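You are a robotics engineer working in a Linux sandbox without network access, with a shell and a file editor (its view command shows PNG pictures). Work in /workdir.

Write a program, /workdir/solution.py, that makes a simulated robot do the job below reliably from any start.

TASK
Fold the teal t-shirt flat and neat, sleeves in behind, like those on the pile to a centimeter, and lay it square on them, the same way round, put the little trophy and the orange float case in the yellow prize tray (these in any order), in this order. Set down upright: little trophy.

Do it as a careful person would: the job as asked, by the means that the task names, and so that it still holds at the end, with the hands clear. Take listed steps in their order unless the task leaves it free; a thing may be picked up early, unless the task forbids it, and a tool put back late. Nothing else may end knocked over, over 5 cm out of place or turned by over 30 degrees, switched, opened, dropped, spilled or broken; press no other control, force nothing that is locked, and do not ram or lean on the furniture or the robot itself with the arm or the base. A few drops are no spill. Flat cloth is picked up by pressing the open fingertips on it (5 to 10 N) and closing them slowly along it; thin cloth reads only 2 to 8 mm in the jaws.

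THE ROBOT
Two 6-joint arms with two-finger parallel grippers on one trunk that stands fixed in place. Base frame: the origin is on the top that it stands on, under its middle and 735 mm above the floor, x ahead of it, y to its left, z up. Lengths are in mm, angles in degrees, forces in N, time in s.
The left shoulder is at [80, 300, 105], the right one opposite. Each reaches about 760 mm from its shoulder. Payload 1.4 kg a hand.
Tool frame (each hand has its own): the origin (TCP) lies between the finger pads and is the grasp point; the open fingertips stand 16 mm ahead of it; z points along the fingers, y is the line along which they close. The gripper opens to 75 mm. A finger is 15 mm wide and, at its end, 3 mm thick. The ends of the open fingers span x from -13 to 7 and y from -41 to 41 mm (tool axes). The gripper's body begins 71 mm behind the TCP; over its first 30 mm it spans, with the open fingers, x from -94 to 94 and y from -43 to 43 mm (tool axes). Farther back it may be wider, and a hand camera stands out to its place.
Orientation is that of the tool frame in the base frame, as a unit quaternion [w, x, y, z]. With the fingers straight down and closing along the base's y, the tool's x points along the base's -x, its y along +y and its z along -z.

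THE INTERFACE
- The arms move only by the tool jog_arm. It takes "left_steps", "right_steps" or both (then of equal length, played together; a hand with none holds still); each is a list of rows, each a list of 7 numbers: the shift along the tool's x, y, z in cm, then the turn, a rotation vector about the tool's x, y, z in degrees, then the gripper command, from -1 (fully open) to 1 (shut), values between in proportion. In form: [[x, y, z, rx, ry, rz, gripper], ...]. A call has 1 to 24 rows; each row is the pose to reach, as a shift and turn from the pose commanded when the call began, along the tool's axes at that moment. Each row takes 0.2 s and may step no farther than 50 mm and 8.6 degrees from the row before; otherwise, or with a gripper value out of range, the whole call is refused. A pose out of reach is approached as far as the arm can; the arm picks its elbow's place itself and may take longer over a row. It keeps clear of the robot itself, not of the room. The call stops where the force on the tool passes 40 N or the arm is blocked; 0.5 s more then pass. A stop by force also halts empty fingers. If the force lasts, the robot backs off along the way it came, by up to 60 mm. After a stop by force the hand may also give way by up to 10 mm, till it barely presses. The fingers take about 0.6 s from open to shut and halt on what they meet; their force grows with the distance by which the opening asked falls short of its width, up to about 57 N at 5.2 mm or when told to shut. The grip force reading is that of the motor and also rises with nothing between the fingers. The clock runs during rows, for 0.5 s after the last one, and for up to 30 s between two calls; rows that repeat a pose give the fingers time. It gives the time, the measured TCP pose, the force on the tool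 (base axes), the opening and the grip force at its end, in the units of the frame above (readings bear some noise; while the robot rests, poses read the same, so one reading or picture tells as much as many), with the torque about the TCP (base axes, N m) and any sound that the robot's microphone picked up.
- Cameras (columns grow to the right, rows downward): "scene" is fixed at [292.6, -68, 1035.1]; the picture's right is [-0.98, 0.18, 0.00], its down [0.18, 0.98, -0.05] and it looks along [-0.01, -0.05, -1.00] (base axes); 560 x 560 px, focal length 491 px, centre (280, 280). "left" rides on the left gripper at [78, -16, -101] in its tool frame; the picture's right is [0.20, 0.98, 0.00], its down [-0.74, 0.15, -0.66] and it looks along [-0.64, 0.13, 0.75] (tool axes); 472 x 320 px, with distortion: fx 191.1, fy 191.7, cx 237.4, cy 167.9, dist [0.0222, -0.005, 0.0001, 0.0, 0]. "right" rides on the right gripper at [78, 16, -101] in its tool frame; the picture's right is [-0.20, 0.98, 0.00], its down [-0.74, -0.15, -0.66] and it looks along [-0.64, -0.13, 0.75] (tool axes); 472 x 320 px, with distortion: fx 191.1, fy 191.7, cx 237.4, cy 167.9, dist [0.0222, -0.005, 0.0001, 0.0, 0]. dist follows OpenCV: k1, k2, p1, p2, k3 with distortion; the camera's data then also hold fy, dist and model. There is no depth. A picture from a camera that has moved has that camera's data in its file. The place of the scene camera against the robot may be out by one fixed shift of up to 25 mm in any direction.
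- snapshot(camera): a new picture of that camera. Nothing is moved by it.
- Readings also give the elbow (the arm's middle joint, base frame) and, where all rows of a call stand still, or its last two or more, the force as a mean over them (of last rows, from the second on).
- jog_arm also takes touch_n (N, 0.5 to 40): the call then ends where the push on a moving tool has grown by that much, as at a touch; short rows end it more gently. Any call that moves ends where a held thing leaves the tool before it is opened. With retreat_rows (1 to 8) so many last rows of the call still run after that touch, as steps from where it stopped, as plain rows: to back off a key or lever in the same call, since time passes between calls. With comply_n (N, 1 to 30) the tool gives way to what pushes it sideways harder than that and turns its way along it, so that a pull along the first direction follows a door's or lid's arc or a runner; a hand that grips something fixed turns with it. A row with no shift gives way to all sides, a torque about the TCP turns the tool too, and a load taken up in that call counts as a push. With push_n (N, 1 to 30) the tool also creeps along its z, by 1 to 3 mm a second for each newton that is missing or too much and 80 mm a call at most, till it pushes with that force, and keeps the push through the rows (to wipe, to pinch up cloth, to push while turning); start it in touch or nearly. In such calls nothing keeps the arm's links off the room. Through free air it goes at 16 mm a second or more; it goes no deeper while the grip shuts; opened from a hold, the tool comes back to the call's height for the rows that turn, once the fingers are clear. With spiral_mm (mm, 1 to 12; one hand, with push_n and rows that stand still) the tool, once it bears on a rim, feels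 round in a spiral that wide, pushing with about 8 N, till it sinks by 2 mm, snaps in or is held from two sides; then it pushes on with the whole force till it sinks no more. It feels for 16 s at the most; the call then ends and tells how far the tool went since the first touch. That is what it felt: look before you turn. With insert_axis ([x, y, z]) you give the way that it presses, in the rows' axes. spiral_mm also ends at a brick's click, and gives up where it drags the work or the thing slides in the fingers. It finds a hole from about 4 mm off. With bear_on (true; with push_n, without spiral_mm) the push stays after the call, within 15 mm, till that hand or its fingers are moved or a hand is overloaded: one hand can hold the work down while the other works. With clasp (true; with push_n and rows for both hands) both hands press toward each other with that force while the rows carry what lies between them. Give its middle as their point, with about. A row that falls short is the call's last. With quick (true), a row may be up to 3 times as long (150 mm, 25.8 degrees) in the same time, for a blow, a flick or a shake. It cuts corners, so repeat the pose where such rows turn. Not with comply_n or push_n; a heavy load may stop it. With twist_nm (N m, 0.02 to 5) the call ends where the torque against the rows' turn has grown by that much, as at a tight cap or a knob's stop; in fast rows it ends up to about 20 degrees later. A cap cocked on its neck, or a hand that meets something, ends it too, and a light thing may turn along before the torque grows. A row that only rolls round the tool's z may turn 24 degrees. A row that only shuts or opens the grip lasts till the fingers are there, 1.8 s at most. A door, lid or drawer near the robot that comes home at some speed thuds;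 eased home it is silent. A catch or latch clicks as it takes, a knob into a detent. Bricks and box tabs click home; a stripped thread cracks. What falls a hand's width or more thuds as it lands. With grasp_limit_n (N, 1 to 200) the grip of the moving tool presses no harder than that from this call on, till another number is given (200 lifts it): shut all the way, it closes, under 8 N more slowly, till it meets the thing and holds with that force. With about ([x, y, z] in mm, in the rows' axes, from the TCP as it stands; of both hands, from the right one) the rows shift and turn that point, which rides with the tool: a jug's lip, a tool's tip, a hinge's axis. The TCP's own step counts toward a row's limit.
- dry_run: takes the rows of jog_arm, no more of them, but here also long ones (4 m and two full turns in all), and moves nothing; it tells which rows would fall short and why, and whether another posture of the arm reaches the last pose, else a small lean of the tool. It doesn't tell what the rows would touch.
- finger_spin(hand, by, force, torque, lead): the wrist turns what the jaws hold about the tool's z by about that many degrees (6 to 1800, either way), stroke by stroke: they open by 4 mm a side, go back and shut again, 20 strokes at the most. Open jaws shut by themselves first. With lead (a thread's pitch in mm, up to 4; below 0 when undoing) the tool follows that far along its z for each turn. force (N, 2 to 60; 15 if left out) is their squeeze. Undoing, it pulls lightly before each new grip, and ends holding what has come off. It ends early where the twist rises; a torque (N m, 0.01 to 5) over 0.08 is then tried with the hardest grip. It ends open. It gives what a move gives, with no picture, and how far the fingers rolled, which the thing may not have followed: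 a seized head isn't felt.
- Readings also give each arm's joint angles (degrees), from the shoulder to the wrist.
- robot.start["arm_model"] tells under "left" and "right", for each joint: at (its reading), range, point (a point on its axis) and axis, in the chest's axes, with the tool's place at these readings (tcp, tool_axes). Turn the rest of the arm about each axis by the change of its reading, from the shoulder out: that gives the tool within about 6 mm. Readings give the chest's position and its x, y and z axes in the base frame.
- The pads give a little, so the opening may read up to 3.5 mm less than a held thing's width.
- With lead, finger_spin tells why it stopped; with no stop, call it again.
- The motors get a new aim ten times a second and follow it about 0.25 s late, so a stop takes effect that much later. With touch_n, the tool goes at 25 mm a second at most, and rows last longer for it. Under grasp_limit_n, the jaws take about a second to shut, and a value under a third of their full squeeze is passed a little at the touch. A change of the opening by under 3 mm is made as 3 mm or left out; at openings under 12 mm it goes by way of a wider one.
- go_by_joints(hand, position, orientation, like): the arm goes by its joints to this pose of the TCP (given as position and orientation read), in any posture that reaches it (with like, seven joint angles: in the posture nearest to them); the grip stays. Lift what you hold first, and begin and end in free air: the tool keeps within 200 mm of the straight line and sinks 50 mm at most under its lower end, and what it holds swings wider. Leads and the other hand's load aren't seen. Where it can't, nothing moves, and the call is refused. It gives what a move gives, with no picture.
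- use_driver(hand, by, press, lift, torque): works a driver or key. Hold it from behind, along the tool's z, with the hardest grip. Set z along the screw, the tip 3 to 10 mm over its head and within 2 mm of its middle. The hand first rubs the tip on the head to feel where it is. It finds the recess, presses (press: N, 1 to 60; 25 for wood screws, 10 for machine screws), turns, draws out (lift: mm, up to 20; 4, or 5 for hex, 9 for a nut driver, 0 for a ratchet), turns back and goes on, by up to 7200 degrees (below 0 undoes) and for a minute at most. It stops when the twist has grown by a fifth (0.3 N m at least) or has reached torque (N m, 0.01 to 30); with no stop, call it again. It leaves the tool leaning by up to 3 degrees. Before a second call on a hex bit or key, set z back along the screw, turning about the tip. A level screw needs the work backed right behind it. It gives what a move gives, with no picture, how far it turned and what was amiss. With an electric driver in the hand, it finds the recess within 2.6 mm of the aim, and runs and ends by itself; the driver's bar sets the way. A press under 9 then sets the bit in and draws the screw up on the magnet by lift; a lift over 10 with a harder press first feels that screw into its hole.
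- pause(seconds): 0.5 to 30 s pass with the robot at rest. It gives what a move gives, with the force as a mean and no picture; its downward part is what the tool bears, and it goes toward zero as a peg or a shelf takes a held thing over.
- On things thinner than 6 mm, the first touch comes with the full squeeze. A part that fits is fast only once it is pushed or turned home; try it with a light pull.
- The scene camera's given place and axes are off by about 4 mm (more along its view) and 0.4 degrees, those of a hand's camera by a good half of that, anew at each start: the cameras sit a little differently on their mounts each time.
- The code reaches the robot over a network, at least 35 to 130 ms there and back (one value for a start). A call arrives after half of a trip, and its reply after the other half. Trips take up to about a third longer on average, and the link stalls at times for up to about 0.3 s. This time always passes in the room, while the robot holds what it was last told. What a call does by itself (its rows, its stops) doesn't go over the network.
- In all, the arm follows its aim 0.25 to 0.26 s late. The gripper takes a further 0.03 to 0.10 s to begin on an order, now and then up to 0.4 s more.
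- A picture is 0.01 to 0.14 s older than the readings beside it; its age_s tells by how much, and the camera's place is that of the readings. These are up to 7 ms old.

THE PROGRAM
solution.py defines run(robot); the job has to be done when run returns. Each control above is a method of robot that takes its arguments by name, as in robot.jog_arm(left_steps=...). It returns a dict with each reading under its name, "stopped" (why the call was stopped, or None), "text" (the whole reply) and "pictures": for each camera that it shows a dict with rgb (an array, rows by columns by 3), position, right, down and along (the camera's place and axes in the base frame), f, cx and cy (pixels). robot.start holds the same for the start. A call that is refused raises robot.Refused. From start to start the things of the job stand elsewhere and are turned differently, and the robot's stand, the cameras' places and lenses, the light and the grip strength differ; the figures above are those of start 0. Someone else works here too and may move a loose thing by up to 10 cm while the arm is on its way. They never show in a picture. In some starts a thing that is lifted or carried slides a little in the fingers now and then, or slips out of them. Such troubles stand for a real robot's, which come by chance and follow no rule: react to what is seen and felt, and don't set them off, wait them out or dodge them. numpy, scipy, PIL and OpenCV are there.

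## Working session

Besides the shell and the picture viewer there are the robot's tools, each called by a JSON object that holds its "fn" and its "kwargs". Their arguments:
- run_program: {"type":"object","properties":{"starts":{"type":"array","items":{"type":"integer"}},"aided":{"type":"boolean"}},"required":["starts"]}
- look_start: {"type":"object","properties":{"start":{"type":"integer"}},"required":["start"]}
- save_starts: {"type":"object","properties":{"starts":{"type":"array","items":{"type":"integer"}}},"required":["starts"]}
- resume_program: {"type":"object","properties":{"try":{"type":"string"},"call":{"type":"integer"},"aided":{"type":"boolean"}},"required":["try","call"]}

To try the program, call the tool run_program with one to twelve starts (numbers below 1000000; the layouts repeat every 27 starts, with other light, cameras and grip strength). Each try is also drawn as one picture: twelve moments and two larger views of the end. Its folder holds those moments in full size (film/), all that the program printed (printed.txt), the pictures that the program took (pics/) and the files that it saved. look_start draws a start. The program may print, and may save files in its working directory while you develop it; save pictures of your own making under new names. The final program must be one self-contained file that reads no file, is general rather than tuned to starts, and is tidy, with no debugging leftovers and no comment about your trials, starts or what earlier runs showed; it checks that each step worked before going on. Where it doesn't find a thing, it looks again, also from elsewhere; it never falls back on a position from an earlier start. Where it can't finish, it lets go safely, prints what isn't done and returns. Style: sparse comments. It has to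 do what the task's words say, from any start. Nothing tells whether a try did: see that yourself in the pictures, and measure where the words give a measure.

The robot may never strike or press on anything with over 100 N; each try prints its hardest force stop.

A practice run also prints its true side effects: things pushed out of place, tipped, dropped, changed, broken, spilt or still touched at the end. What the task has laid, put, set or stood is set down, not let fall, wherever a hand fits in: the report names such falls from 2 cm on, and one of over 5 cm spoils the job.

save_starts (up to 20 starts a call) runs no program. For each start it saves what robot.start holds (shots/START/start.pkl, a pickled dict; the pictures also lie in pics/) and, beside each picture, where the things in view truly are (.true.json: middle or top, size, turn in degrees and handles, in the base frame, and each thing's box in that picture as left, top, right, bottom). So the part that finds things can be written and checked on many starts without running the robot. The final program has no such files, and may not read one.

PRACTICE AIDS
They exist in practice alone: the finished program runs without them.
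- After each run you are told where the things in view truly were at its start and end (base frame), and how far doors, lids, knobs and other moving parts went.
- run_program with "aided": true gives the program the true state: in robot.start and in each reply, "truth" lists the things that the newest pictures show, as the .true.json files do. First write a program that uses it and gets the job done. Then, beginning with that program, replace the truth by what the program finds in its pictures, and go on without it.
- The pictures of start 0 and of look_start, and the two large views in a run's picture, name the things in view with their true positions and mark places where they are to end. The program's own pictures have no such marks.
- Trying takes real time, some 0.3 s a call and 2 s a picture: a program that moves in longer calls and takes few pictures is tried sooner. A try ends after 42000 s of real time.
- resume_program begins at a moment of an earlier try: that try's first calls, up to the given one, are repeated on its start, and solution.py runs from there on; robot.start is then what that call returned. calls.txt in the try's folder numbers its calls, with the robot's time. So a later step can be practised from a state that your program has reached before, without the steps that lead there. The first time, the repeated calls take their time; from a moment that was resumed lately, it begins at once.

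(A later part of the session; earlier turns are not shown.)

```bash
cd /workdir; ls; ls dev dev/src; wc -l dev/src/*
```

```text
dev
pics
runs
shots
solution.py
start0
dev:
base.py
build.py
cal0.py
d_find_old.txt
dbg.py
e1.py
e10.py
e11.py
e12.py
e13.py
e14.py
e2.py
e3.py
e4.py
e5.py
e6.py
e7.py
e8.py
e9.py
fake.py
kin.py
lib.py
m0.png
m1.png
m2.png
mont.py
mot.py
o.png
o2.png
pnp.pkl
sh.py
src
t1.py
t10.py
t2.py
t3.py
t4.py
t5.py
t6.py
t7.py
t8.py
t9.py
tmpl.py
view.py
vis.py
vw.py
zz.py

dev/src:
a_kin.py
b_view.py
c_bot.py
d_find.py
e_fold.py
f_stack.py
g_main.py
  171 dev/src/a_kin.py
  248 dev/src/b_view.py
  210 dev/src/c_bot.py
  219 dev/src/d_find.py
  248 dev/src/e_fold.py
  122 dev/src/f_stack.py
  197 dev/src/g_main.py
 1415 total
```

```bash
cd /workdir; cat dev/src/a_kin.py dev/src/b_view.py
```

```text
import copy
from collections import namedtuple

import cv2
import numpy as np
from scipy.ndimage import map_coordinates
from scipy.optimize import least_squares
from scipy.spatial.transform import Rotation
from scipy.stats import theilslopes

X, Y, Z = np.eye(3)
FINGERS_DOWN = np.diag([-1.0, 1.0, -1.0])
TIP = np.array([0.0, 0.0, 16.0])
# Hulls in the tool frame: a shut finger, the gripper's body and its camera.
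FINGER = np.array([(x, y, z) for xs, ys, z in (((-9, 9), (-3, 6), 19), ((-34, 16), (-2, 26), -50)) for x in xs for y in ys], float)
HAND = [np.array([(x, y, z) for x in xs for y in ys for z in zs], float)
        for xs, ys, zs in (((-48, 48), (-58, 58), (-175, -50)), ((40, 102), (-36, 36), (-135, -75)))]


class Trouble(Exception):
    """A step that could not be done."""


def rot(axis, deg):
    x, y, z = axis
    K = np.array([[0, -z, y], [z, 0, -x], [-y, x, 0]])
    a = np.radians(deg)
    return np.eye(3) + np.sin(a) * K + (1 - np.cos(a)) * K @ K


def turn(vector):
    angle = np.linalg.norm(vector)
    return rot(vector / angle, angle) if angle > 1e-9 else np.eye(3)


def turn_vector(R):
    return np.degrees(Rotation.from_matrix(R).as_rotvec())


def tool_axes(heading, tilt=0.0, roll=0.0):
    """Fingers down, rolled about the vertical, then leaning by `tilt` toward `heading`."""
    return rot(Z, heading) @ rot(Y, -tilt) @ rot(Z, roll) @ FINGERS_DOWN


def from_quat(q):
    return Rotation.from_quat([q[1], q[2], q[3], q[0]]).as_matrix()


def to_quat(R):
    x, y, z, w = Rotation.from_matrix(R).as_quat()
    return [float(w), float(x), float(y), float(z)]


def bearing(v):
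    return float(np.degrees(np.arctan2(v[1], v[0])))


def wrapped(deg, period=360.0):
    return (deg + period / 2) % period - period / 2


def with_z(xy, z):
    xy = np.asarray(xy, float)[..., :2]
    return np.concatenate([xy, np.broadcast_to(z, xy.shape[:-1])[..., None]], -1)


def placed(pose, uv):
    """Points of a flat thing's own frame in the base frame; pose is (x, y, yaw)."""
    return np.asarray(uv, float) @ rot(Z, pose[2])[:2, :2].T + pose[:2]


def local(pose, xy):
    return (np.asarray(xy, float)[..., :2] - pose[:2]) @ rot(Z, pose[2])[:2, :2]


class Arm:
    """One arm's kinematics, and how far its true hand and camera lie from their readings."""

    JOINTS = [0, 1, 3, 4, 5, 6]
    STIFFNESS = np.array([80, 80, 80, 20, 15, 15])
    MASSES = [1.47, 0.98, 0.47, 0.4, 0.7]
    # Spread of the errors: joint offsets, sag per N m, the arm's stand, the camera's mount.
    SPREAD = np.r_[1, 1, 1.2, 3, 3, 3, 0.01, 0.08, 0.1, 0.25, 0.25, 0.3, [2.5] * 3, [0.35] * 3, [2.0] * 3, [0.25] * 3]
    USUAL = np.r_[[0] * 7, 0.03, 0.03, 0.4, 0.5, [0] * 13]

    def __init__(self, start, name):
        model, chest = start['arm_model'][name], np.array(start['chest position'])
        self.name = name
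        self.side = 1 if name == 'left' else -1
        self.at = np.array(model['at'])[self.JOINTS]
        self.range = np.array(model['range'])[self.JOINTS]
        self.points = np.array(model['point'])[self.JOINTS] + chest
        axes = np.array(model['axis'])[self.JOINTS]
        self.axes = axes / np.linalg.norm(axes, axis=1)[:, None]
        self.tcp = np.array(model['tcp']) + chest
        self.R = Rotation.from_matrix(np.array(model['tool_axes']).T).as_matrix()
        self.base = self.points[0, :2]
        self.errors = self.USUAL.copy()

    def distance(self, point):
        return np.linalg.norm(point[:2] - self.base)

    def forward(self, q):
        R, t = np.eye(3), np.zeros(3)
        points, axes = [], []
        for p, a, d in zip(self.points, self.axes, q - self.at):
            points.append(R @ p + t)
            axes.append(R @ a)
            Q = rot(a, d)
            t = R @ (p - Q @ p) + t
            R = R @ Q
        return R @ self.tcp + t, R @ self.R, np.array(points), np.array(axes)

    def inverse(self, p, R, q=None, margin=0.0):
        """Joint angles for a TCP pose, and whether they reach it."""
        if q is None:
            heading = bearing(p[:2] - self.base)
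            roll = wrapped(bearing(R[:2, 1]) - 90 - heading)
            q = np.array([heading * self.axes[0, 2], 45, 75, 50, 90, np.clip(roll * self.side, -110, 110)])
        for _ in range(50):
            pc, Rc, points, axes = self.forward(q)
            miss = np.r_[p - pc, 3.5 * turn_vector(R @ Rc.T)]
            if np.linalg.norm(miss) < 0.1:
                return q, True
            J = np.vstack([np.radians(np.cross(axes, pc - points).T), 3.5 * axes.T])
            step = J.T @ np.linalg.solve(J @ J.T + 0.02 * np.eye(6), miss)
            step *= min(1, 20 / np.abs(step).max())
            moved = np.clip(q + step, self.range[:, 0] + margin, self.range[:, 1] - margin)
            if np.abs(moved - q).max() < 0.003:
                break
            q = moved
        return q, False

    def error_basis(self, q, point):
        """How each error shifts (mm) and turns (degrees) a point that rides on the tool."""
        tcp, R, points, axes = self.forward(q)
        centres = np.array([(points[1] + points[2]) / 2, (points[2] + points[3]) / 2, points[4], points[5],
                            tcp - R @ [35, 0, 95]])
        weights = np.outer(self.MASSES, [0, 0, -9.81e-3])
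        torque = np.array([np.cross(centres[k:] - points[j], weights[k:]).sum(0) @ axes[j]
                           for j, k in enumerate([0, 0, 1, 2, 3, 4])])
        J = np.vstack([np.radians(np.cross(axes, point - points).T), axes.T])
        stand = np.eye(6)
        stand[:3, 3:] = np.radians(np.cross(np.eye(3), point - points[0]).T)
        return np.hstack([J, J * torque, stand, np.kron(np.eye(2), R)])

    def tool_error(self, q, tcp):
        return self.error_basis(q, tcp)[:, :18] @ self.errors[:18]

    def command_for(self, tip, R, q=None, margin=2.0, press=0.0):
        """The pose to ask for, and its joint angles, so that the fingertips truly get to (tip, R) and press down there."""
        true = tip - R @ TIP
        q, _ = self.inverse(true, R, q)
        e = self.tool_error(q, true)
        p, Rc = true - e[:3], turn(-e[3:]) @ R
        q, reached = self.inverse(p, Rc, q, margin)
        if reached and press:
            _, _, points, axes = self.forward(q)
            q = q - np.degrees(press * np.cross(axes, tip - points)[:, 2] / 1000 / self.STIFFNESS)
            q = np.clip(q, self.range[:, 0] + 0.5, self.range[:, 1] - 0.5)
            p, Rc, _, _ = self.forward(q)
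        return (p, Rc, q) if reached else None

    def reaches(self, tip, R, margin=4.0, bend=52.0):
        """A nearly straight elbow follows badly, so it has to keep some bend."""
        asked = self.command_for(np.asarray(tip, float), R, margin=margin)
        return asked is not None and asked[2][2] >= bend

    def cramped(self, tip, R):
        """Whether the hand or its camera would come too near the arm's own foot."""
        return self.distance(tip + R @ [78, -16 * self.side, -117]) < 80 or self.distance(tip - 120 * R[:, 2]) < 115


# Half of the open shirt's outline: (along from the neck, across from the middle).
HALF = np.array([(0, 0), (-1.5, 21), (-6.5, 40), (-16.5, 53.7), (-5.3, 65), (25, 140.6), (54, 198.5),
                 (87.3, 252.3), (97.5, 260.2), (187.3, 204.3), (169.5, 166.8), (436, 166.5)])
OUTLINE = np.vstack([HALF, HALF[:0:-1] * [1, -1]])
PLATE_HOLES = np.array([(40, 210), (80, 210), (40, 250), (80, 250)], float)
CLOTH_Z = 2.0


class View:
    """A picture with its camera."""

    def __init__(self, pic):
        self.rgb = pic['rgb']
        self.pos = np.array(pic['position'], float)
        self.R = Rotation.from_matrix(np.array([pic['right'], pic['down'], pic['along']]).T).as_matrix()
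        self.f = np.array([pic['f'], pic.get('fy', pic['f'])])
        self.c = np.array([pic['cx'], pic['cy']]) - 0.5
        self.k = pic['dist'][:2] if 'dist' in pic else (0.0, 0.0)
        f = self.rgb.astype(np.float32)
        self.light = f.max(-1)
        self.teal = (np.minimum(f[..., 1], 1.1 * f[..., 2]) - f[..., 0]) / (self.light + 12)
        self.free = np.ones(self.light.shape, np.float32)

    def moved(self, d):
        view = copy.copy(self)
        view.pos = self.pos + d[:3]
        view.R = turn(d[3:]) @ self.R
        return view

    def project(self, points):
        Q = (np.asarray(points, float) - self.pos) @ self.R
        xy = Q[..., :2] / np.maximum(Q[..., 2:], 1e-3)
        r2 = np.minimum((xy ** 2).sum(-1, keepdims=True), 4)
        return self.c + self.f * xy * (1 + self.k[0] * r2 + self.k[1] * r2 ** 2)

    def rays(self, uv):
        xy = xd = (np.asarray(uv, float) - self.c) / self.f
        for _ in range(4):
            r2 = (xy ** 2).sum(-1, keepdims=True)
            xy = xd / (1 + self.k[0] * r2 + self.k[1] * r2 ** 2)
        return np.concatenate([xy, np.ones_like(xy[..., :1])], -1) @ self.R.T

    def ground(self, uv, z):
        d = self.rays(uv)
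        return self.pos + d * ((z - self.pos[2]) / np.minimum(d[..., 2], -1e-3))[..., None]

    def sees(self, uv):
        h, w = self.light.shape
        inside = (uv[..., 0] > 2) & (uv[..., 0] < w - 3) & (uv[..., 1] > 2) & (uv[..., 1] < h - 3)
        return inside & (self.sample(self.free, uv) > 0.5)

    def hide(self, corners):
        cv2.fillConvexPoly(self.free, cv2.convexHull(np.round(self.project(corners)).astype(np.int32)), 0)

    def sample(self, img, uv):
        return map_coordinates(img, [uv[..., 1], uv[..., 0]], order=1, mode='nearest')

    def top_view(self, img, xs, ys, z, pose=np.zeros(3)):
        grid = np.stack(np.meshgrid(xs, ys, indexing='ij'), -1)
        uv = self.project(with_z(placed(pose, grid), z)).astype(np.float32)
        return cv2.remap(img, uv[..., 0], uv[..., 1], cv2.INTER_LINEAR), self.sees(uv)


def edge_points(poly, step, skip=3.0):
    """Points along a polygon, and their outward normals."""
    following = np.roll(poly, -1, 0)
    way = np.sign(np.sum(poly[:, 0] * following[:, 1] - poly[:, 1] * following[:, 0]))
    points, normals = [], []
    for a, b in zip(poly, following):
        length = np.linalg.norm(b - a)
        if length > 2 * skip + 1:
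            d = (b - a) / length
            for s in np.linspace(skip, length - skip, max(2, int(length / step))):
                points.append(a + s * d)
                normals.append(way * np.array([d[1], -d[0]]))
    return np.array(points), np.array(normals)


def outline_at(pose, poly, step):
    points, normals = edge_points(poly, step)
    return placed(pose, points), placed(np.r_[0, 0, pose[2]], normals)


def find_edges(view, points, normals, z, reach):
    """Pixels where cloth gives way to bare table, searched along the normals."""
    s = np.linspace(-reach, reach, int(4 * reach) + 1)
    uv = view.project(with_z(points[:, None] + s[:, None] * normals[:, None], np.reshape(z, (-1, 1))))
    teal, light = view.sample(view.teal, uv), view.sample(view.light, uv)
    ok = view.sees(uv).all(1)
    found = np.zeros((len(points), 2))
    for i in np.flatnonzero(ok):
        t = teal[i]
        lo, hi = np.percentile(t, [10, 90])
        level = (hi + lo) / 2
        steps = np.flatnonzero((t[:-1] >= level) & (t[1:] < level))
        ok[i] = hi > 0.22 and hi - lo > 0.2 and len(steps) > 0
        if ok[i]:
            k = steps[np.argmin(np.abs(s[steps]))]
            ok[i] = np.median(light[i, k + 1:]) > 0.62 * np.median(light[i, :k + 1])
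            found[i] = uv[i, k] + (uv[i, k + 1] - uv[i, k]) * (t[k] - level) / (t[k] - t[k + 1])
    return found, ok


def find_holes(view):
    """The bolt holes of the arms' base plates: their true places and their pixels."""
    ring = cv2.circle(np.zeros((15, 15), np.uint8), (7, 7), 7, 1, 1)
    grey = view.rgb.mean(-1).astype(np.float32)
    true, seen = [], []
    for side in (1, -1):
        holes = PLATE_HOLES * [1, side]
        xs, ys = np.arange(-10, 131.0), side * 230 + np.arange(-70, 71.0)
        top, valid = view.top_view(grey, xs, ys, 0)
        top = np.log(top + 10)
        spot = cv2.GaussianBlur(top, (0, 0), 1.5) - cv2.dilate(cv2.GaussianBlur(top, (0, 0), 1.0), ring)
        spot[cv2.erode(valid.astype(np.uint8), np.ones((15, 15))) == 0] = 0
        near = np.clip(cv2.dilate(spot, np.ones((3, 3))), 0, 0.2)
        score = near[:-40, :-40] + near[40:, :-40] + near[:-40, 40:] + near[40:, 40:]
        i, j = np.unravel_index(np.argmax(score), score.shape)
        for hole in holes if score[i, j] > 0.4 else []:
            a, b = i + int(hole[0] - 40), j + int(hole[1] - holes[:, 1].min())
            if min(a, b) >= 5 and max(a, b) <= 135 and near[a, b] > 0.08:
                patch = top[a - 5:a + 6, b - 5:b + 6]
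                w = np.maximum(patch - (np.median(patch) + patch.max()) / 2, 0)
                xy = np.array([w.sum(1) @ xs[a - 5:a + 6], w.sum(0) @ ys[b - 5:b + 6]]) / w.sum()
                true.append(hole)
                seen.append(view.project(with_z(xy, 0)))
    return np.reshape(true, (-1, 2)), np.reshape(seen, (-1, 2))


def match_outline(views, poly, z, yaws, xs, ys):
    """The pose, to a few millimetres, at which a teal outline fits the pictures best."""
    res = xs[1] - xs[0]
    vote = np.zeros((len(xs), len(ys)), np.float32)
    for view in views:
        teal, seen = view.top_view(view.teal, xs, ys, z)
        light, _ = view.top_view(view.light, xs, ys, z)
        vote += np.where(teal > 0.25, 1.0, np.where(light > 70, -1.0, 0.0)) * seen
    half = int(np.linalg.norm(poly, axis=1).max() / res) + 5
    vote = np.pad(vote, half)
    best = -np.inf, None
    for yaw in yaws:
        corners = placed(np.array([0, 0, yaw]), poly) / res + half
        mask = cv2.fillPoly(np.zeros((2 * half + 1,) * 2, np.uint8), [np.round(corners[:, ::-1]).astype(np.int32)], 1)
        rim = cv2.dilate(mask, np.ones((7, 7))) - mask
        score = cv2.matchTemplate(vote, mask.astype(np.float32) - rim, cv2.TM_CCORR) / mask.sum()
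        i, j = np.unravel_index(np.argmax(score), score.shape)
        if score[i, j] > best[0]:
            best = score[i, j], np.array([xs[i], ys[j], yaw])
    return best


def calibrate_scene(view):
    """The scene camera's error and the open shirt's pose, from the plates' holes and the shirt's outline."""
    holes, hole_px = find_holes(view)
    score, pose = match_outline([view], OUTLINE, CLOTH_Z, range(-40, 41, 2), np.arange(0, 800, 4.0), np.arange(-520, 480, 4.0))
    if score < 0.5:
        raise Trouble('the open t-shirt was not found')
    x = np.r_[np.zeros(6), pose]
    for reach in (14, 7, 6):
        found, ok = find_edges(view.moved(x[:6]), *outline_at(x[6:], OUTLINE, 8), CLOTH_Z, reach)

        def misfit(x):
            moved = view.moved(x[:6])
            points, normals = outline_at(x[6:], OUTLINE, 8)
            edge = ((moved.ground(found[ok], CLOTH_Z)[:, :2] - points[ok]) * normals[ok]).sum(1)
            return np.r_[edge / 1.5, (moved.ground(hole_px, 0)[:, :2] - holes).ravel() / 0.5, x[:3] / 14, x[3:6] / 0.35]

        x = least_squares(misfit, x, loss='soft_l1').x
    return x[:6], x[6:]


def edge_misfit(view, found, points, normals, z):
    """Pixels between found edge points and the edge as it should appear."""
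    a = view.project(with_z(points, z))
    along = view.project(with_z(points + normals[:, ::-1] * [1, -1], z)) - a
    along /= np.linalg.norm(along, axis=1)[:, None] + 1e-9
    return (found - a)[:, 0] * along[:, 1] - (found - a)[:, 1] * along[:, 0]


def calibrate_arm(arm, shots, shirt):
    """Fits the arm's errors to its camera's pictures (view, joint angles) of the open shirt."""
    points, normals = outline_at(shirt, OUTLINE, 7)
    # Each picture may also be off by itself, as the joints stick and slip.
    own = np.r_[[0.8] * 3, [0.15] * 3]
    spread = np.r_[arm.SPREAD, np.tile(own, len(shots))]
    bases = [np.hstack([arm.error_basis(q, view.pos), np.kron(np.eye(len(shots))[i], np.eye(6))])
             for i, (view, q) in enumerate(shots)]
    usual = np.r_[arm.USUAL, np.zeros(6 * len(shots))]
    x = usual.copy()
    for reach in (32, 32, 24, 16, 10, 6, 5):
        edges = [find_edges(view.moved(A @ x), points, normals, CLOTH_Z, reach) for (view, _), A in zip(shots, bases)]
        for _ in range(4):
            H, g, fitting = np.diag(spread ** -2.0), (usual - x) / spread ** 2, 0
            for (view, _), A, (found, ok) in zip(shots, bases, edges):
                miss = np.array([edge_misfit(view.moved(A @ x + d), found[ok], points[ok], normals[ok], CLOTH_Z)
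                                 for d in np.vstack([np.zeros(6), 0.01 * np.eye(6)])])
                J = (miss[1:] - miss[0]).T / 0.01 @ A
                weight = 1.5 / (1 + (miss[0] * 6 / reach) ** 2)
                H += J.T @ (weight[:, None] * J)
                g -= J.T @ (weight * miss[0])
                fitting += np.sum(np.abs(miss[0]) < 1)
            x += np.linalg.solve(H, g)
    arm.errors = x[:len(arm.SPREAD)]
    return fitting


def edge_offsets(views, points, normals, z, reach):
    """How far the cloth's edge lies outside each point; NaN where it isn't seen.

    A thick edge has two heights: its outline is the lower one from outside and the upper one from above the cloth."""
    total, weight = np.zeros((2, len(points)))
    for view in views:
        slant = ((view.pos[:2] - points) * normals).sum(1) / view.pos[2]
        height = np.where(slant > 0, np.min(z), np.max(z))
        found, ok = find_edges(view, points, normals, height, reach)
        trust = ok / (1 + (view.pos[2] / view.f[0]) ** 2 + (slant * (3 + 0.3 * np.ptp(z))) ** 2)
        total += trust * np.where(ok, ((view.ground(found, height)[:, :2] - points) * normals).sum(1), 0)
        weight += trust
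    return total / np.where(weight > 0, weight, np.nan)


def fit_pose(views, pose, points, normals, z, reaches=(20, 12, 6, 5)):
    """The pose at which edge points of a thing's own frame fit the pictures, and the share of them that do."""
    pose = np.array(pose, float)
    J = np.c_[normals, np.radians(points[:, 0] * normals[:, 1] - points[:, 1] * normals[:, 0])]
    for reach in reaches:
        at, out = placed(pose, points), placed(np.r_[0, 0, pose[2]], normals)
        off = edge_offsets(views, at, out, z, reach)
        seen = np.isfinite(off)
        d = least_squares(lambda d: np.r_[J[seen] @ d - off[seen], 0.02 * d], np.zeros(3), loss='soft_l1').x
        pose = np.r_[placed(pose, d[:2]), pose[2] + d[2]]
    return pose, np.mean(np.abs(np.nan_to_num(off, nan=99) - J @ d) < 2.5)


def side_line(views, pose, us, v, z, reach=24):
    """The v of a lengthwise edge at each u, near the given v."""
    points = placed(pose, np.c_[us, np.full(len(us), v)])
    normals = np.tile(placed(np.r_[0, 0, pose[2]], [0, np.sign(v)]), (len(us), 1))
    return v + np.sign(v) * edge_offsets(views, points, normals, z, reach)


def end_line(views, pose, u, vs, way, z, reach=24):
    """The u of a crosswise edge at each v, near the given u; `way` is the side of the bare table."""
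    points = placed(pose, np.c_[np.full(len(vs), u), vs])
    normals = np.tile(placed(np.r_[0, 0, pose[2]], [way, 0]), (len(vs), 1))
    return u + way * edge_offsets(views, points, normals, z, reach)
```

```bash
cd /workdir; cat dev/src/c_bot.py
```

```text
class Aim(namedtuple('Aim', 'tip R gap press')):
    """Where the fingertips are to be, the tool's axes, the opening and the downward push."""

    def but(self, **changes):
        return self._replace(**changes)

    def shifted(self, by, **changes):
        return self._replace(tip=self.tip + by, **changes)

    def toward(self, other, share):
        tip, gap, press = (a + (b - a) * share for a, b in zip((self.tip, self.gap, self.press), (other.tip, other.gap, other.press)))
        return Aim(tip, turn(turn_vector(other.R @ self.R.T) * share) @ self.R, gap, press)

    def rows_to(self, other, step, angle):
        return max(1, int(np.ceil(max(np.linalg.norm(other.tip - self.tip) / step, np.linalg.norm(turn_vector(other.R @ self.R.T)) / angle))))


def tilted(arm, tip, R, deg):
    outward = with_z(tip[:2] - arm.base, 0)
    return rot(np.cross(outward / np.linalg.norm(outward), Z), deg) @ R


def within_reach(arm, tip, R, margin=3.0):
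    """The axes R, leaning outward as little as it takes to reach `tip`."""
    if arm.reaches(tip, R, margin):
        return R
    for high in range(6, 67, 6):
        if arm.reaches(tip, tilted(arm, tip, R, high), margin):
            low = high - 6
            for _ in range(4):
                middle = (low + high) / 2
                low, high = (low, middle) if arm.reaches(tip, tilted(arm, tip, R, middle), margin) else (middle, high)
            return tilted(arm, tip, R, high)
    raise Trouble(f'the {arm.name} hand cannot reach {np.round(tip)}')


def upright(arm, tip, closing=None, roll=0.0, tilt=0.0):
    """The most upright axes that reach `tip`; `closing` is the bearing along which the fingers close."""
    heading = bearing(tip[:2] - arm.base)
    if closing is not None:
        roll = wrapped(closing - 90 - heading, 180)
    return within_reach(arm, tip, tool_axes(heading, tilt, roll), 4.0)


def leaning(arm, tip, closing, least=0):
    """Axes that close level along a bearing and lean outward no more than it takes to reach `tip`."""
    heading = bearing(tip[:2] - arm.base)
    heading += wrapped(closing - 90 - heading, 180)
    for tilt in range(least, 46, 2):
        if arm.reaches(tip, tool_axes(heading, tilt)):
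            return tool_axes(heading, tilt)
    return upright(arm, tip)


class Bot:
    """The robot, moved by where its fingertips truly are to go."""

    def __init__(self, robot):
        self.robot = robot
        self.read = robot.start
        self.left, self.right = Arm(robot.start, 'left'), Arm(robot.start, 'right')
        self.arms = self.left, self.right
        self.scene_error = np.zeros(6)
        for arm in self.arms:
            self.adopt(arm, 75.0)

    def joints(self, arm):
        return np.array(self.read[arm.name + '_joint angles'])[Arm.JOINTS]

    def opening(self, arm):
        return self.read[arm.name + '_finger_gap']

    def reading(self, arm):
        return np.array(self.read[arm.name + '_position']), from_quat(self.read[arm.name + '_orientation'])

    def where(self, arm):
        p, R = self.reading(arm)
        e = arm.tool_error(self.joints(arm), p)
        R = turn(e[3:]) @ R
        return p + e[:3] + R @ TIP, R

    def adopt(self, arm, gap):
        arm.asked = (*self.reading(arm), self.joints(arm))
        arm.aim, arm.trim = Aim(*self.where(arm), gap, 0.0), np.zeros(3)

    def travel(self, arm, tip, R):
        """A move through free air; it also sets the commanded pose anew."""
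        tip = np.asarray(tip, float)
        R = within_reach(arm, tip, R)
        asked = arm.command_for(tip, R)
        like = np.zeros(7)
        like[Arm.JOINTS] = asked[2]
        try:
            self.read = self.robot.go_by_joints(hand=arm.name, position=asked[0].tolist(), orientation=to_quat(asked[1]), like=like.tolist())
        except self.robot.Refused:
            arm.trim = np.zeros(3)
            return self.move({arm: [Aim(tip, R, arm.aim.gap, 0.0)]})
        arm.asked, arm.aim, arm.trim = asked, Aim(tip, R, arm.aim.gap, 0.0), np.zeros(3)
        self.check([arm])

    def plan(self, arm, asked, last, aim, count, pace):
        """Rows from one aim to the next; None where they would be too long."""
        rows = []
        for k in range(1, count + 1):
            row = last.toward(aim, k / count)
            tip, before = row.tip + arm.trim, asked
            asked = arm.command_for(tip, within_reach(arm, tip, row.R), asked[2], 1.0, row.press)
            if asked is None:
                raise Trouble(f'the {arm.name} hand cannot reach {np.round(tip)}')
            if np.linalg.norm(asked[0] - before[0]) > 49 * pace or np.linalg.norm(turn_vector(asked[1] @ before[1].T)) > 8.3 * pace:
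                return None
            rows.append((asked, row))
        return rows

    def move(self, ways, step=40.0, **options):
        """Takes one arm or both through their lists of aims, in step."""
        plans = {arm: [(arm.asked, arm.aim)] for arm in ways}
        pace = 3 if options.get('quick') else 1
        for aims in zip(*ways.values()):
            least = max(plans[arm][-1][1].rows_to(aim, step * pace, 7.5 * pace) for arm, aim in zip(ways, aims))
            for count in range(least, least + 12):
                legs = [self.plan(arm, *plans[arm][-1], aim, count, pace) for arm, aim in zip(ways, aims)]
                if all(legs):
                    break
            else:
                raise Trouble('no smooth way was found for a move')
            for arm, leg in zip(ways, legs):
                plans[arm] += leg
        count = min(len(plan) for plan in plans.values())
        for part in np.array_split(np.arange(1, count), -(-(count - 1) // 24)):
            for arm, plan in plans.items():
                p0, R0, _ = arm.asked
                options[arm.name + '_steps'] = [
                    [*(R0.T @ (p - p0) / 10).tolist(), *turn_vector(R0.T @ R).tolist(), float(np.clip(1 - row.gap / 37.5, -1, 1))]
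                    for (p, R, _), row in (plan[k] for k in part)]
            self.read = self.robot.jog_arm(**options)
            for arm, plan in plans.items():
                arm.asked, arm.aim = plan[part[-1]]
            self.check(plans)

    def check(self, arms):
        if self.read['stopped'] or 'out of reach' in self.read['text']:
            for arm in arms:
                self.adopt(arm, arm.aim.gap)
            raise Trouble('a move was cut short: ' + (self.read['stopped'] or 'out of reach'))

    def trim(self, arms):
        """Takes up the sideways lag of the joints for the coming moves, and tells how large it was."""
        worst = 0.0
        for arm in arms:
            miss = with_z(self.where(arm)[0] - arm.aim.tip, 0)
            arm.trim = arm.trim - 0.8 * miss
            worst = max(worst, np.linalg.norm(miss))
        return worst

    def park(self, *arms):
        for arm in arms:
            self.travel(arm, [185, 485 * arm.side, 205], tool_axes(55 * arm.side, 30))

    def snapshot(self, camera):
        return View(self.robot.snapshot(camera=camera)['pictures'][camera])

    def hide_fingers(self, view, arm, tcp, R):
        for side in (1, -1):
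            view.hide((FINGER + [0, self.opening(arm) / 2, 0]) * [1, side, 1] @ R.T + tcp)

    def scene(self):
        view = self.snapshot('scene').moved(self.scene_error)
        for arm in self.arms:
            tcp, R, joints, _ = arm.forward(self.joints(arm))
            for point in np.vstack([np.linspace(joints[k], joints[k + 1], 12) for k in (1, 2, 3, 4)]):
                radius = 48 * view.f[0] / (view.pos[2] - point[2])
                cv2.circle(view.free, np.round(view.project(point)).astype(int).tolist(), int(radius), 0, -1)
            tip, R = self.where(arm)
            for part in HAND:
                view.hide((part - TIP) @ R.T + tip)
            self.hide_fingers(view, arm, tip - R @ TIP, R)
        return view

    def raw_look(self, arm):
        view = self.snapshot(arm.name)
        view.free[235:] = 0
        self.hide_fingers(view, arm, *self.reading(arm))
        return view

    def look(self, arm):
        view = self.raw_look(arm)
        return view.moved(arm.error_basis(self.joints(arm), view.pos) @ arm.errors)


def calibrate(bot):
    """Learns the errors of the cameras and arms from the open shirt, and gives its pose."""
    bot.park(*bot.arms)
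    bot.scene_error, shirt = calibrate_scene(bot.scene())
    for arm in bot.arms:
        shots = []
        for u, v, z, tilt, roll in [(170, 190, 95, 0, 0), (150, 150, 75, 0, -50), (130, 60, 70, 0, 0), (110, 0, 60, 0, 60),
                                    (130, -40, 60, 10, -50), (200, 80, 120, 15, 0), (270, 20, 50, 20, -30),
                                    (260, 110, 50, 0, 40), (330, 130, 70, 30, 0), (230, 170, 95, 5, -20)]:
            tip = with_z(placed(shirt, [u, v * arm.side]), z)
            R = upright(arm, tip, roll=roll * arm.side, tilt=tilt)
            if R[2, 2] < -0.75:
                bot.travel(arm, tip, R)
                shots.append((bot.raw_look(arm), bot.joints(arm)))
        bot.park(arm)
        if calibrate_arm(arm, shots, shirt) < 120:
            raise Trouble(f'the {arm.name} camera saw too little of the t-shirt')
    return shirt
```

```bash
cd /workdir; cat dev/src/d_find.py
```

```text
TRAY, TROPHY, CASE = 'yellow prize tray', 'little trophy', 'orange float case'
SIZES = {TRAY: (100, 130, 28), TROPHY: (34, 34, 52), CASE: (50, 34, 22)}
LEAST_FIT = {TRAY: 0.45, TROPHY: 0.15, CASE: 0.45}
TRAY_FLOOR = 4.0


def unit(deg):
    return rot(Z, deg)[:2, 0]


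def block(length, width, low, high):
    return np.array([(a * length / 2, b * width / 2, z) for a in (1, -1) for b in (1, -1) for z in (low, high)], float)


def cone(*rings):
    return np.array([[*(r * unit(deg)), z] for r, z in rings for deg in range(0, 360, 30)])


# Convex parts, each with its colour; later ones hide earlier ones.
SHAPES = {TRAY: [('yellow', np.vstack([block(100, 118, 2, 28), block(88, 130, 2, 28)]))],
          TROPHY: [('black', block(34, 34, 0, 10)), ('gold', cone((7, 11), (3, 27))), ('gold', cone((7, 27), (12, 36), (14.5, 52)))],
          CASE: [('orange', block(50, 34, 0, 22)), ('white', block(42, 26, 22, 22))]}


def ramp(x, low, high):
    return np.clip((x - low) / (high - low), 0, 1)


def colour_votes(view, near):
    """For each colour, how much each pixel speaks for it (up to 1) or against it (down to -1)."""
    around = view.project(with_z([near[:2] + r * unit(deg) for r in (30, 50, 80, 110) for deg in range(0, 360, 10)], 0))
    seen = view.sees(around)
    shade = view.light / np.percentile(view.sample(view.light, around[seen]) if seen.sum() > 9 else view.light, 60)
    r, g, b = np.moveaxis(view.rgb / (view.light[..., None] + 10), -1, 0)
    warm, red, dark = ramp(r - b, 0.28, 0.5), ramp(r - g, 0.14, 0.28), ramp(shade, 0.75, 0.45)
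    bright = ramp(shade, 1.0, 1.15)
    votes = dict(yellow=2 * warm * ramp(r - g, 0.32, 0.22) - 1 + np.maximum(dark, red) * (1 - warm * ramp(r - g, 0.32, 0.22)),
                 orange=2 * red * ramp(shade, 0.45, 0.7) * ramp(r - g, 0.65, 0.5) - 1,
                 white=(1 - np.maximum(red, warm)) * (0.3 + 0.7 * bright - 1.3 * dark) - 0.5 * np.maximum(red, warm),
                 black=2 * dark * (1 - warm * ramp(view.light, 25, 60)) - 1,
                 gold=1.5 * np.maximum(warm, ramp(shade, 1.15, 1.35)) - 1 + 0.7 * dark * (1 - warm))
    return {colour: (vote * view.free).astype(np.float32) for colour, vote in votes.items()}


def fit_score(looks, parts, pose, floor, halo=0.0):
    """How well the pictures agree with the parts at a pose; with `halo`, like colours all round count against it."""
    total = weight = 0.0
    for view, votes in looks:
        corners = [view.project(np.c_[placed(pose, part[:, :2]), part[:, 2] + floor]) for _, part in parts]
        low = np.clip(np.vstack(corners).min(0) - 6, 0, view.light.shape[::-1]).astype(int)
        high = np.clip(np.vstack(corners).max(0) + 7, 0, view.light.shape[::-1]).astype(int)
        if np.any(high - low < 4):
            continue
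        window = np.s_[low[1]:high[1], low[0]:high[0]]
        labels = np.zeros((high - low)[::-1], np.uint8)
        for k, uv in enumerate(corners):
            cv2.fillConvexPoly(labels, cv2.convexHull(np.round((uv - low) * 16).astype(np.int32)), k + 1, shift=4)
        scale = (np.linalg.norm(view.pos - with_z(pose, 0)) / view.f[0]) if halo else view.pos[2] / view.f[0]
        total += scale * sum(votes[colour][window][labels == k + 1].sum() for k, (colour, _) in enumerate(parts))
        if halo:
            rim = (cv2.dilate(labels, np.ones((9, 9))) > 0) & (cv2.dilate(labels, np.ones((3, 3))) == 0)
            total -= scale * halo * np.maximum(votes[parts[0][0]][window][rim], 0).sum()
            weight += scale * max(view.free[window][labels > 0].sum(), 0.4 * np.sum(labels > 0))
    return total / max(weight, 1) if halo else total


def climb(score, pose, steps):
    best = score(pose)
    for step in steps:
        for _ in range(12):
            tried = [pose + step * way for way in np.vstack([np.eye(3), -np.eye(3)]) * [1, 1, 2]]
            values = [score(other) for other in tried]
            if max(values) <= best:
                break
            best, pose = max(values), tried[np.argmax(values)]
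    return best, pose


def locate(views, name, near, span, floor=0.0, parts=None):
    """The pose of a thing within `span` of a place, and how well it fits, up to 1."""
    parts = parts or SHAPES[name]
    looks = [(view, colour_votes(view, near)) for view in views]
    xs, ys = (at + np.arange(-span - 60, span + 61, 2.0) for at in near[:2])
    colour, size = parts[0][0], min(SIZES[name][:2])
    tops = [view.top_view(votes[colour], xs, ys, floor + parts[0][1][:, 2].mean()) for view, votes in looks]
    hits = sum(np.maximum(top, 0) * seen for top, seen in tops)
    spots = (cv2.GaussianBlur(hits, (0, 0), size / 6) - cv2.GaussianBlur(hits, (0, 0), size / 2.5))[30:-30, 30:-30]
    peaks = np.argwhere((spots == cv2.dilate(spots, np.ones((13, 13)))) & (spots > 0.25 * spots.max()))
    found = [(-1.0, np.array(near, float))]

    def score(pose):
        return fit_score(looks, parts, pose, floor)

    steps = size / 3 * np.arange(-1.5, 2)
    for i, j in sorted(peaks + 30, key=lambda peak: -spots[tuple(peak - 30)])[:6]:
        starts = [np.array([xs[i] + dx, ys[j] + dy, yaw]) for dx in steps for dy in steps for yaw in range(0, 180, 30)]
        rough = max((climb(score, pose, [size / 8]) for pose in sorted(starts, key=score)[-6:]), key=lambda fit: fit[0])
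        pose = climb(score, rough[1], [2, 1, 0.5])[1]
        found.append((fit_score(looks, parts, pose, floor, halo=1.0), pose))
    fit, pose = max(found, key=lambda fit: fit[0])
    return pose, fit


def search(bot, name, scene):
    """Finds a thing in the scene picture, or else with the right hand's camera from several places."""
    views = [scene]
    for tip in ([330, -330, 170], [300, -150, 170], [280, -450, 170], None):
        pose, fit = locate(views[-1:], name, np.array([400, -330, 0.0]), 300)
        log('search', name, pose, round(fit, 2), 'true', truth_of(name))  #D
        if FAKE: pose, fit = truth_of(name), 1  #D
        if fit > LEAST_FIT[name] or tip is None:
            break
        bot.travel(bot.right, tip, tool_axes(bearing(tip[:2] - bot.right.base), 15))
        views.append(bot.look(bot.right))
    if len(views) > 1:
        bot.park(bot.right)
    return pose if fit > LEAST_FIT[name] else None


def survey(bot):
    scene = bot.scene()
    keep(scene, 'S_survey')  #D
    found = {name: search(bot, name, scene) for name in SIZES}
    return {name: pose for name, pose in found.items() if pose is not None}


def clearance(points, boxes):
    """The least gap between the points and the upright boxes (pose, size); below zero where they overlap."""
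    gaps = [np.inf]
    for pose, size in boxes:
        beyond = np.abs(local(pose, points)) - np.array(size[:2]) / 2
        if np.shape(points)[-1] == 3:
            beyond = np.c_[beyond, points[:, 2] - size[2]]
        gaps.append((np.linalg.norm(np.maximum(beyond, 0), axis=-1) + np.minimum(beyond.max(-1), 0)).min())
    return min(gaps)


# The outline of a t-shirt of the pile, with its collar toward -u.
PACKET = np.array([(-99.5, 0), (-101, 20), (-105, 35), (-110, 50), (-99, 62), (-90, 89), (-78, 92.5), (90, 91), (108, 76), (112.5, 20)])
PACKET = np.vstack([PACKET, PACKET[:0:-1] * [1, -1]])
PILE_SIZE = np.array([224.0, 186.0, 42.0])


def packet_views(bot, pose, top):
    """Pictures from above the collar and both sides of a folded t-shirt whose top is that high."""
    arm, views = bot.left, []
    for u, v, heading in ((30, -45, 90), (-70, 0, 0), (30, 45, -90)):
        tip = with_z(placed(pose, [u, v]), max(top + 80, 115))
        outward = bearing(tip[:2] - arm.base)
        bot.travel(arm, tip, tool_axes(outward, 0, np.clip(wrapped(pose[2] + heading - outward), -100, 100)))
        views.append(bot.look(arm))
        keep(views[-1], 'l_packet')  #D
    bot.park(arm)
    return views


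def spot_packet(views, guess, z, span, turned):
    grid = np.arange(-span, span + 1, 4.0)
    return match_outline(views, PACKET, z, guess[2] + np.arange(-turned, turned + 1, 3), guess[0] + grid, guess[1] + grid)


def find_pile(bot, shirt):
    views = []
    for tip in ([230, 350, 175], [330, 440, 150], [350, 290, 150], [200, 440, 175]):
        bot.travel(bot.left, tip, tool_axes(bearing(tip[:2] - bot.left.base), 10))
        views.append(bot.look(bot.left))
        keep(views[-1], 'l_first')  #D
        for part in (OUTLINE[:, 0] < 190, np.abs(OUTLINE[:, 1]) < 170):
            views[-1].hide(with_z(placed(shirt, OUTLINE[part]), CLOTH_Z))
        score, pile = spot_packet(views, np.array([400, 400, 0]), 27, 300, 36)
        log('pile?', pile, score / len(views))  #D
        if FAKE: return true_pile()  #D
        if len(views) > 1 and score > 0.8:
            pile, share = fit_pose(packet_views(bot, pile, PILE_SIZE[2]) + views, pile, *edge_points(PACKET, 5), (8, 27), (24, 14, 10))
            log('pile', pile, share, 'true', true_pile())  #D
            if share > 0.25:
                return pile
    raise Trouble('the pile of t-shirts was not found')


def slope(at, edge):
    seen = np.isfinite(edge)
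    return theilslopes(edge[seen], at[seen])[0]


def measure_packet(views, pose, z):
    """The pose of the box round a folded t-shirt, and its length and width; NaN for a length that isn't seen."""
    us, vs = np.arange(-75, 96, 5.0), np.arange(-70, 71, 4.0)
    for reach in (24, 18):
        left, right = (side_line(views, pose, us, v, z, reach) for v in (95, -95))
        fold, collar = end_line(views, pose, 112, vs, 1, z, reach), end_line(views, pose, -104, vs, -1, z, reach)
        if min(np.isfinite(edge).sum() for edge in (left, right, collar)) < 8:
            raise Trouble('the edges of the folded t-shirt were not seen')
        low = np.array([np.nanpercentile(collar, 3), np.nanpercentile(right, 15)])
        size = np.array([np.nanpercentile(fold, 85) if np.isfinite(fold).sum() > 7 else np.nan, np.nanpercentile(left, 85)]) - low
        pose = np.r_[placed(pose, low + np.where(np.isnan(size), PILE_SIZE[:2], size) / 2),
                     pose[2] + np.degrees(slope(us, left) + slope(us, right)) / 2]
    return pose, size


def find_print(views, near, z):
    """The middle of the yellow print, in space, and the bearing across it; None if it isn't wholly seen."""
    xs, ys = (at + np.arange(-110, 111, 1.5) for at in near[:2])
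    H, g, slants = np.diag([0, 0, 0.1]), 0.1 * z * Z, []
    for view in views:
        top, seen = view.top_view(colour_votes(view, near)['yellow'] - view.teal.clip(0, 1), xs, ys, z)
        count, labels, stats, _ = cv2.connectedComponentsWithStats((top > 0.4).astype(np.uint8))
        blob = labels == 1 + np.argmax(stats[1:, cv2.CC_STAT_AREA]) if count > 1 else labels > 0
        if 500 < blob.sum() < 1500 and seen[cv2.dilate(blob.astype(np.uint8), np.ones((5, 5))) > 0].all():
            i, j = np.nonzero(blob)
            (a, b), (_, c) = np.cov(xs[i], ys[j])
            slants.append(near[2] + wrapped(np.degrees(np.arctan2(2 * b, a - c)) / 2 - 90 - near[2], 180))
            ray = np.array([xs[i].mean(), ys[j].mean(), z]) - view.pos
            across = np.eye(3) - np.outer(ray, ray) / (ray @ ray)
            H, g = H + across, g + across @ view.pos
    log('print', slants, np.linalg.solve(H, g) if slants else None)  #D
    return np.r_[np.linalg.solve(H, g)[:2], np.mean(slants)] if slants else None
```

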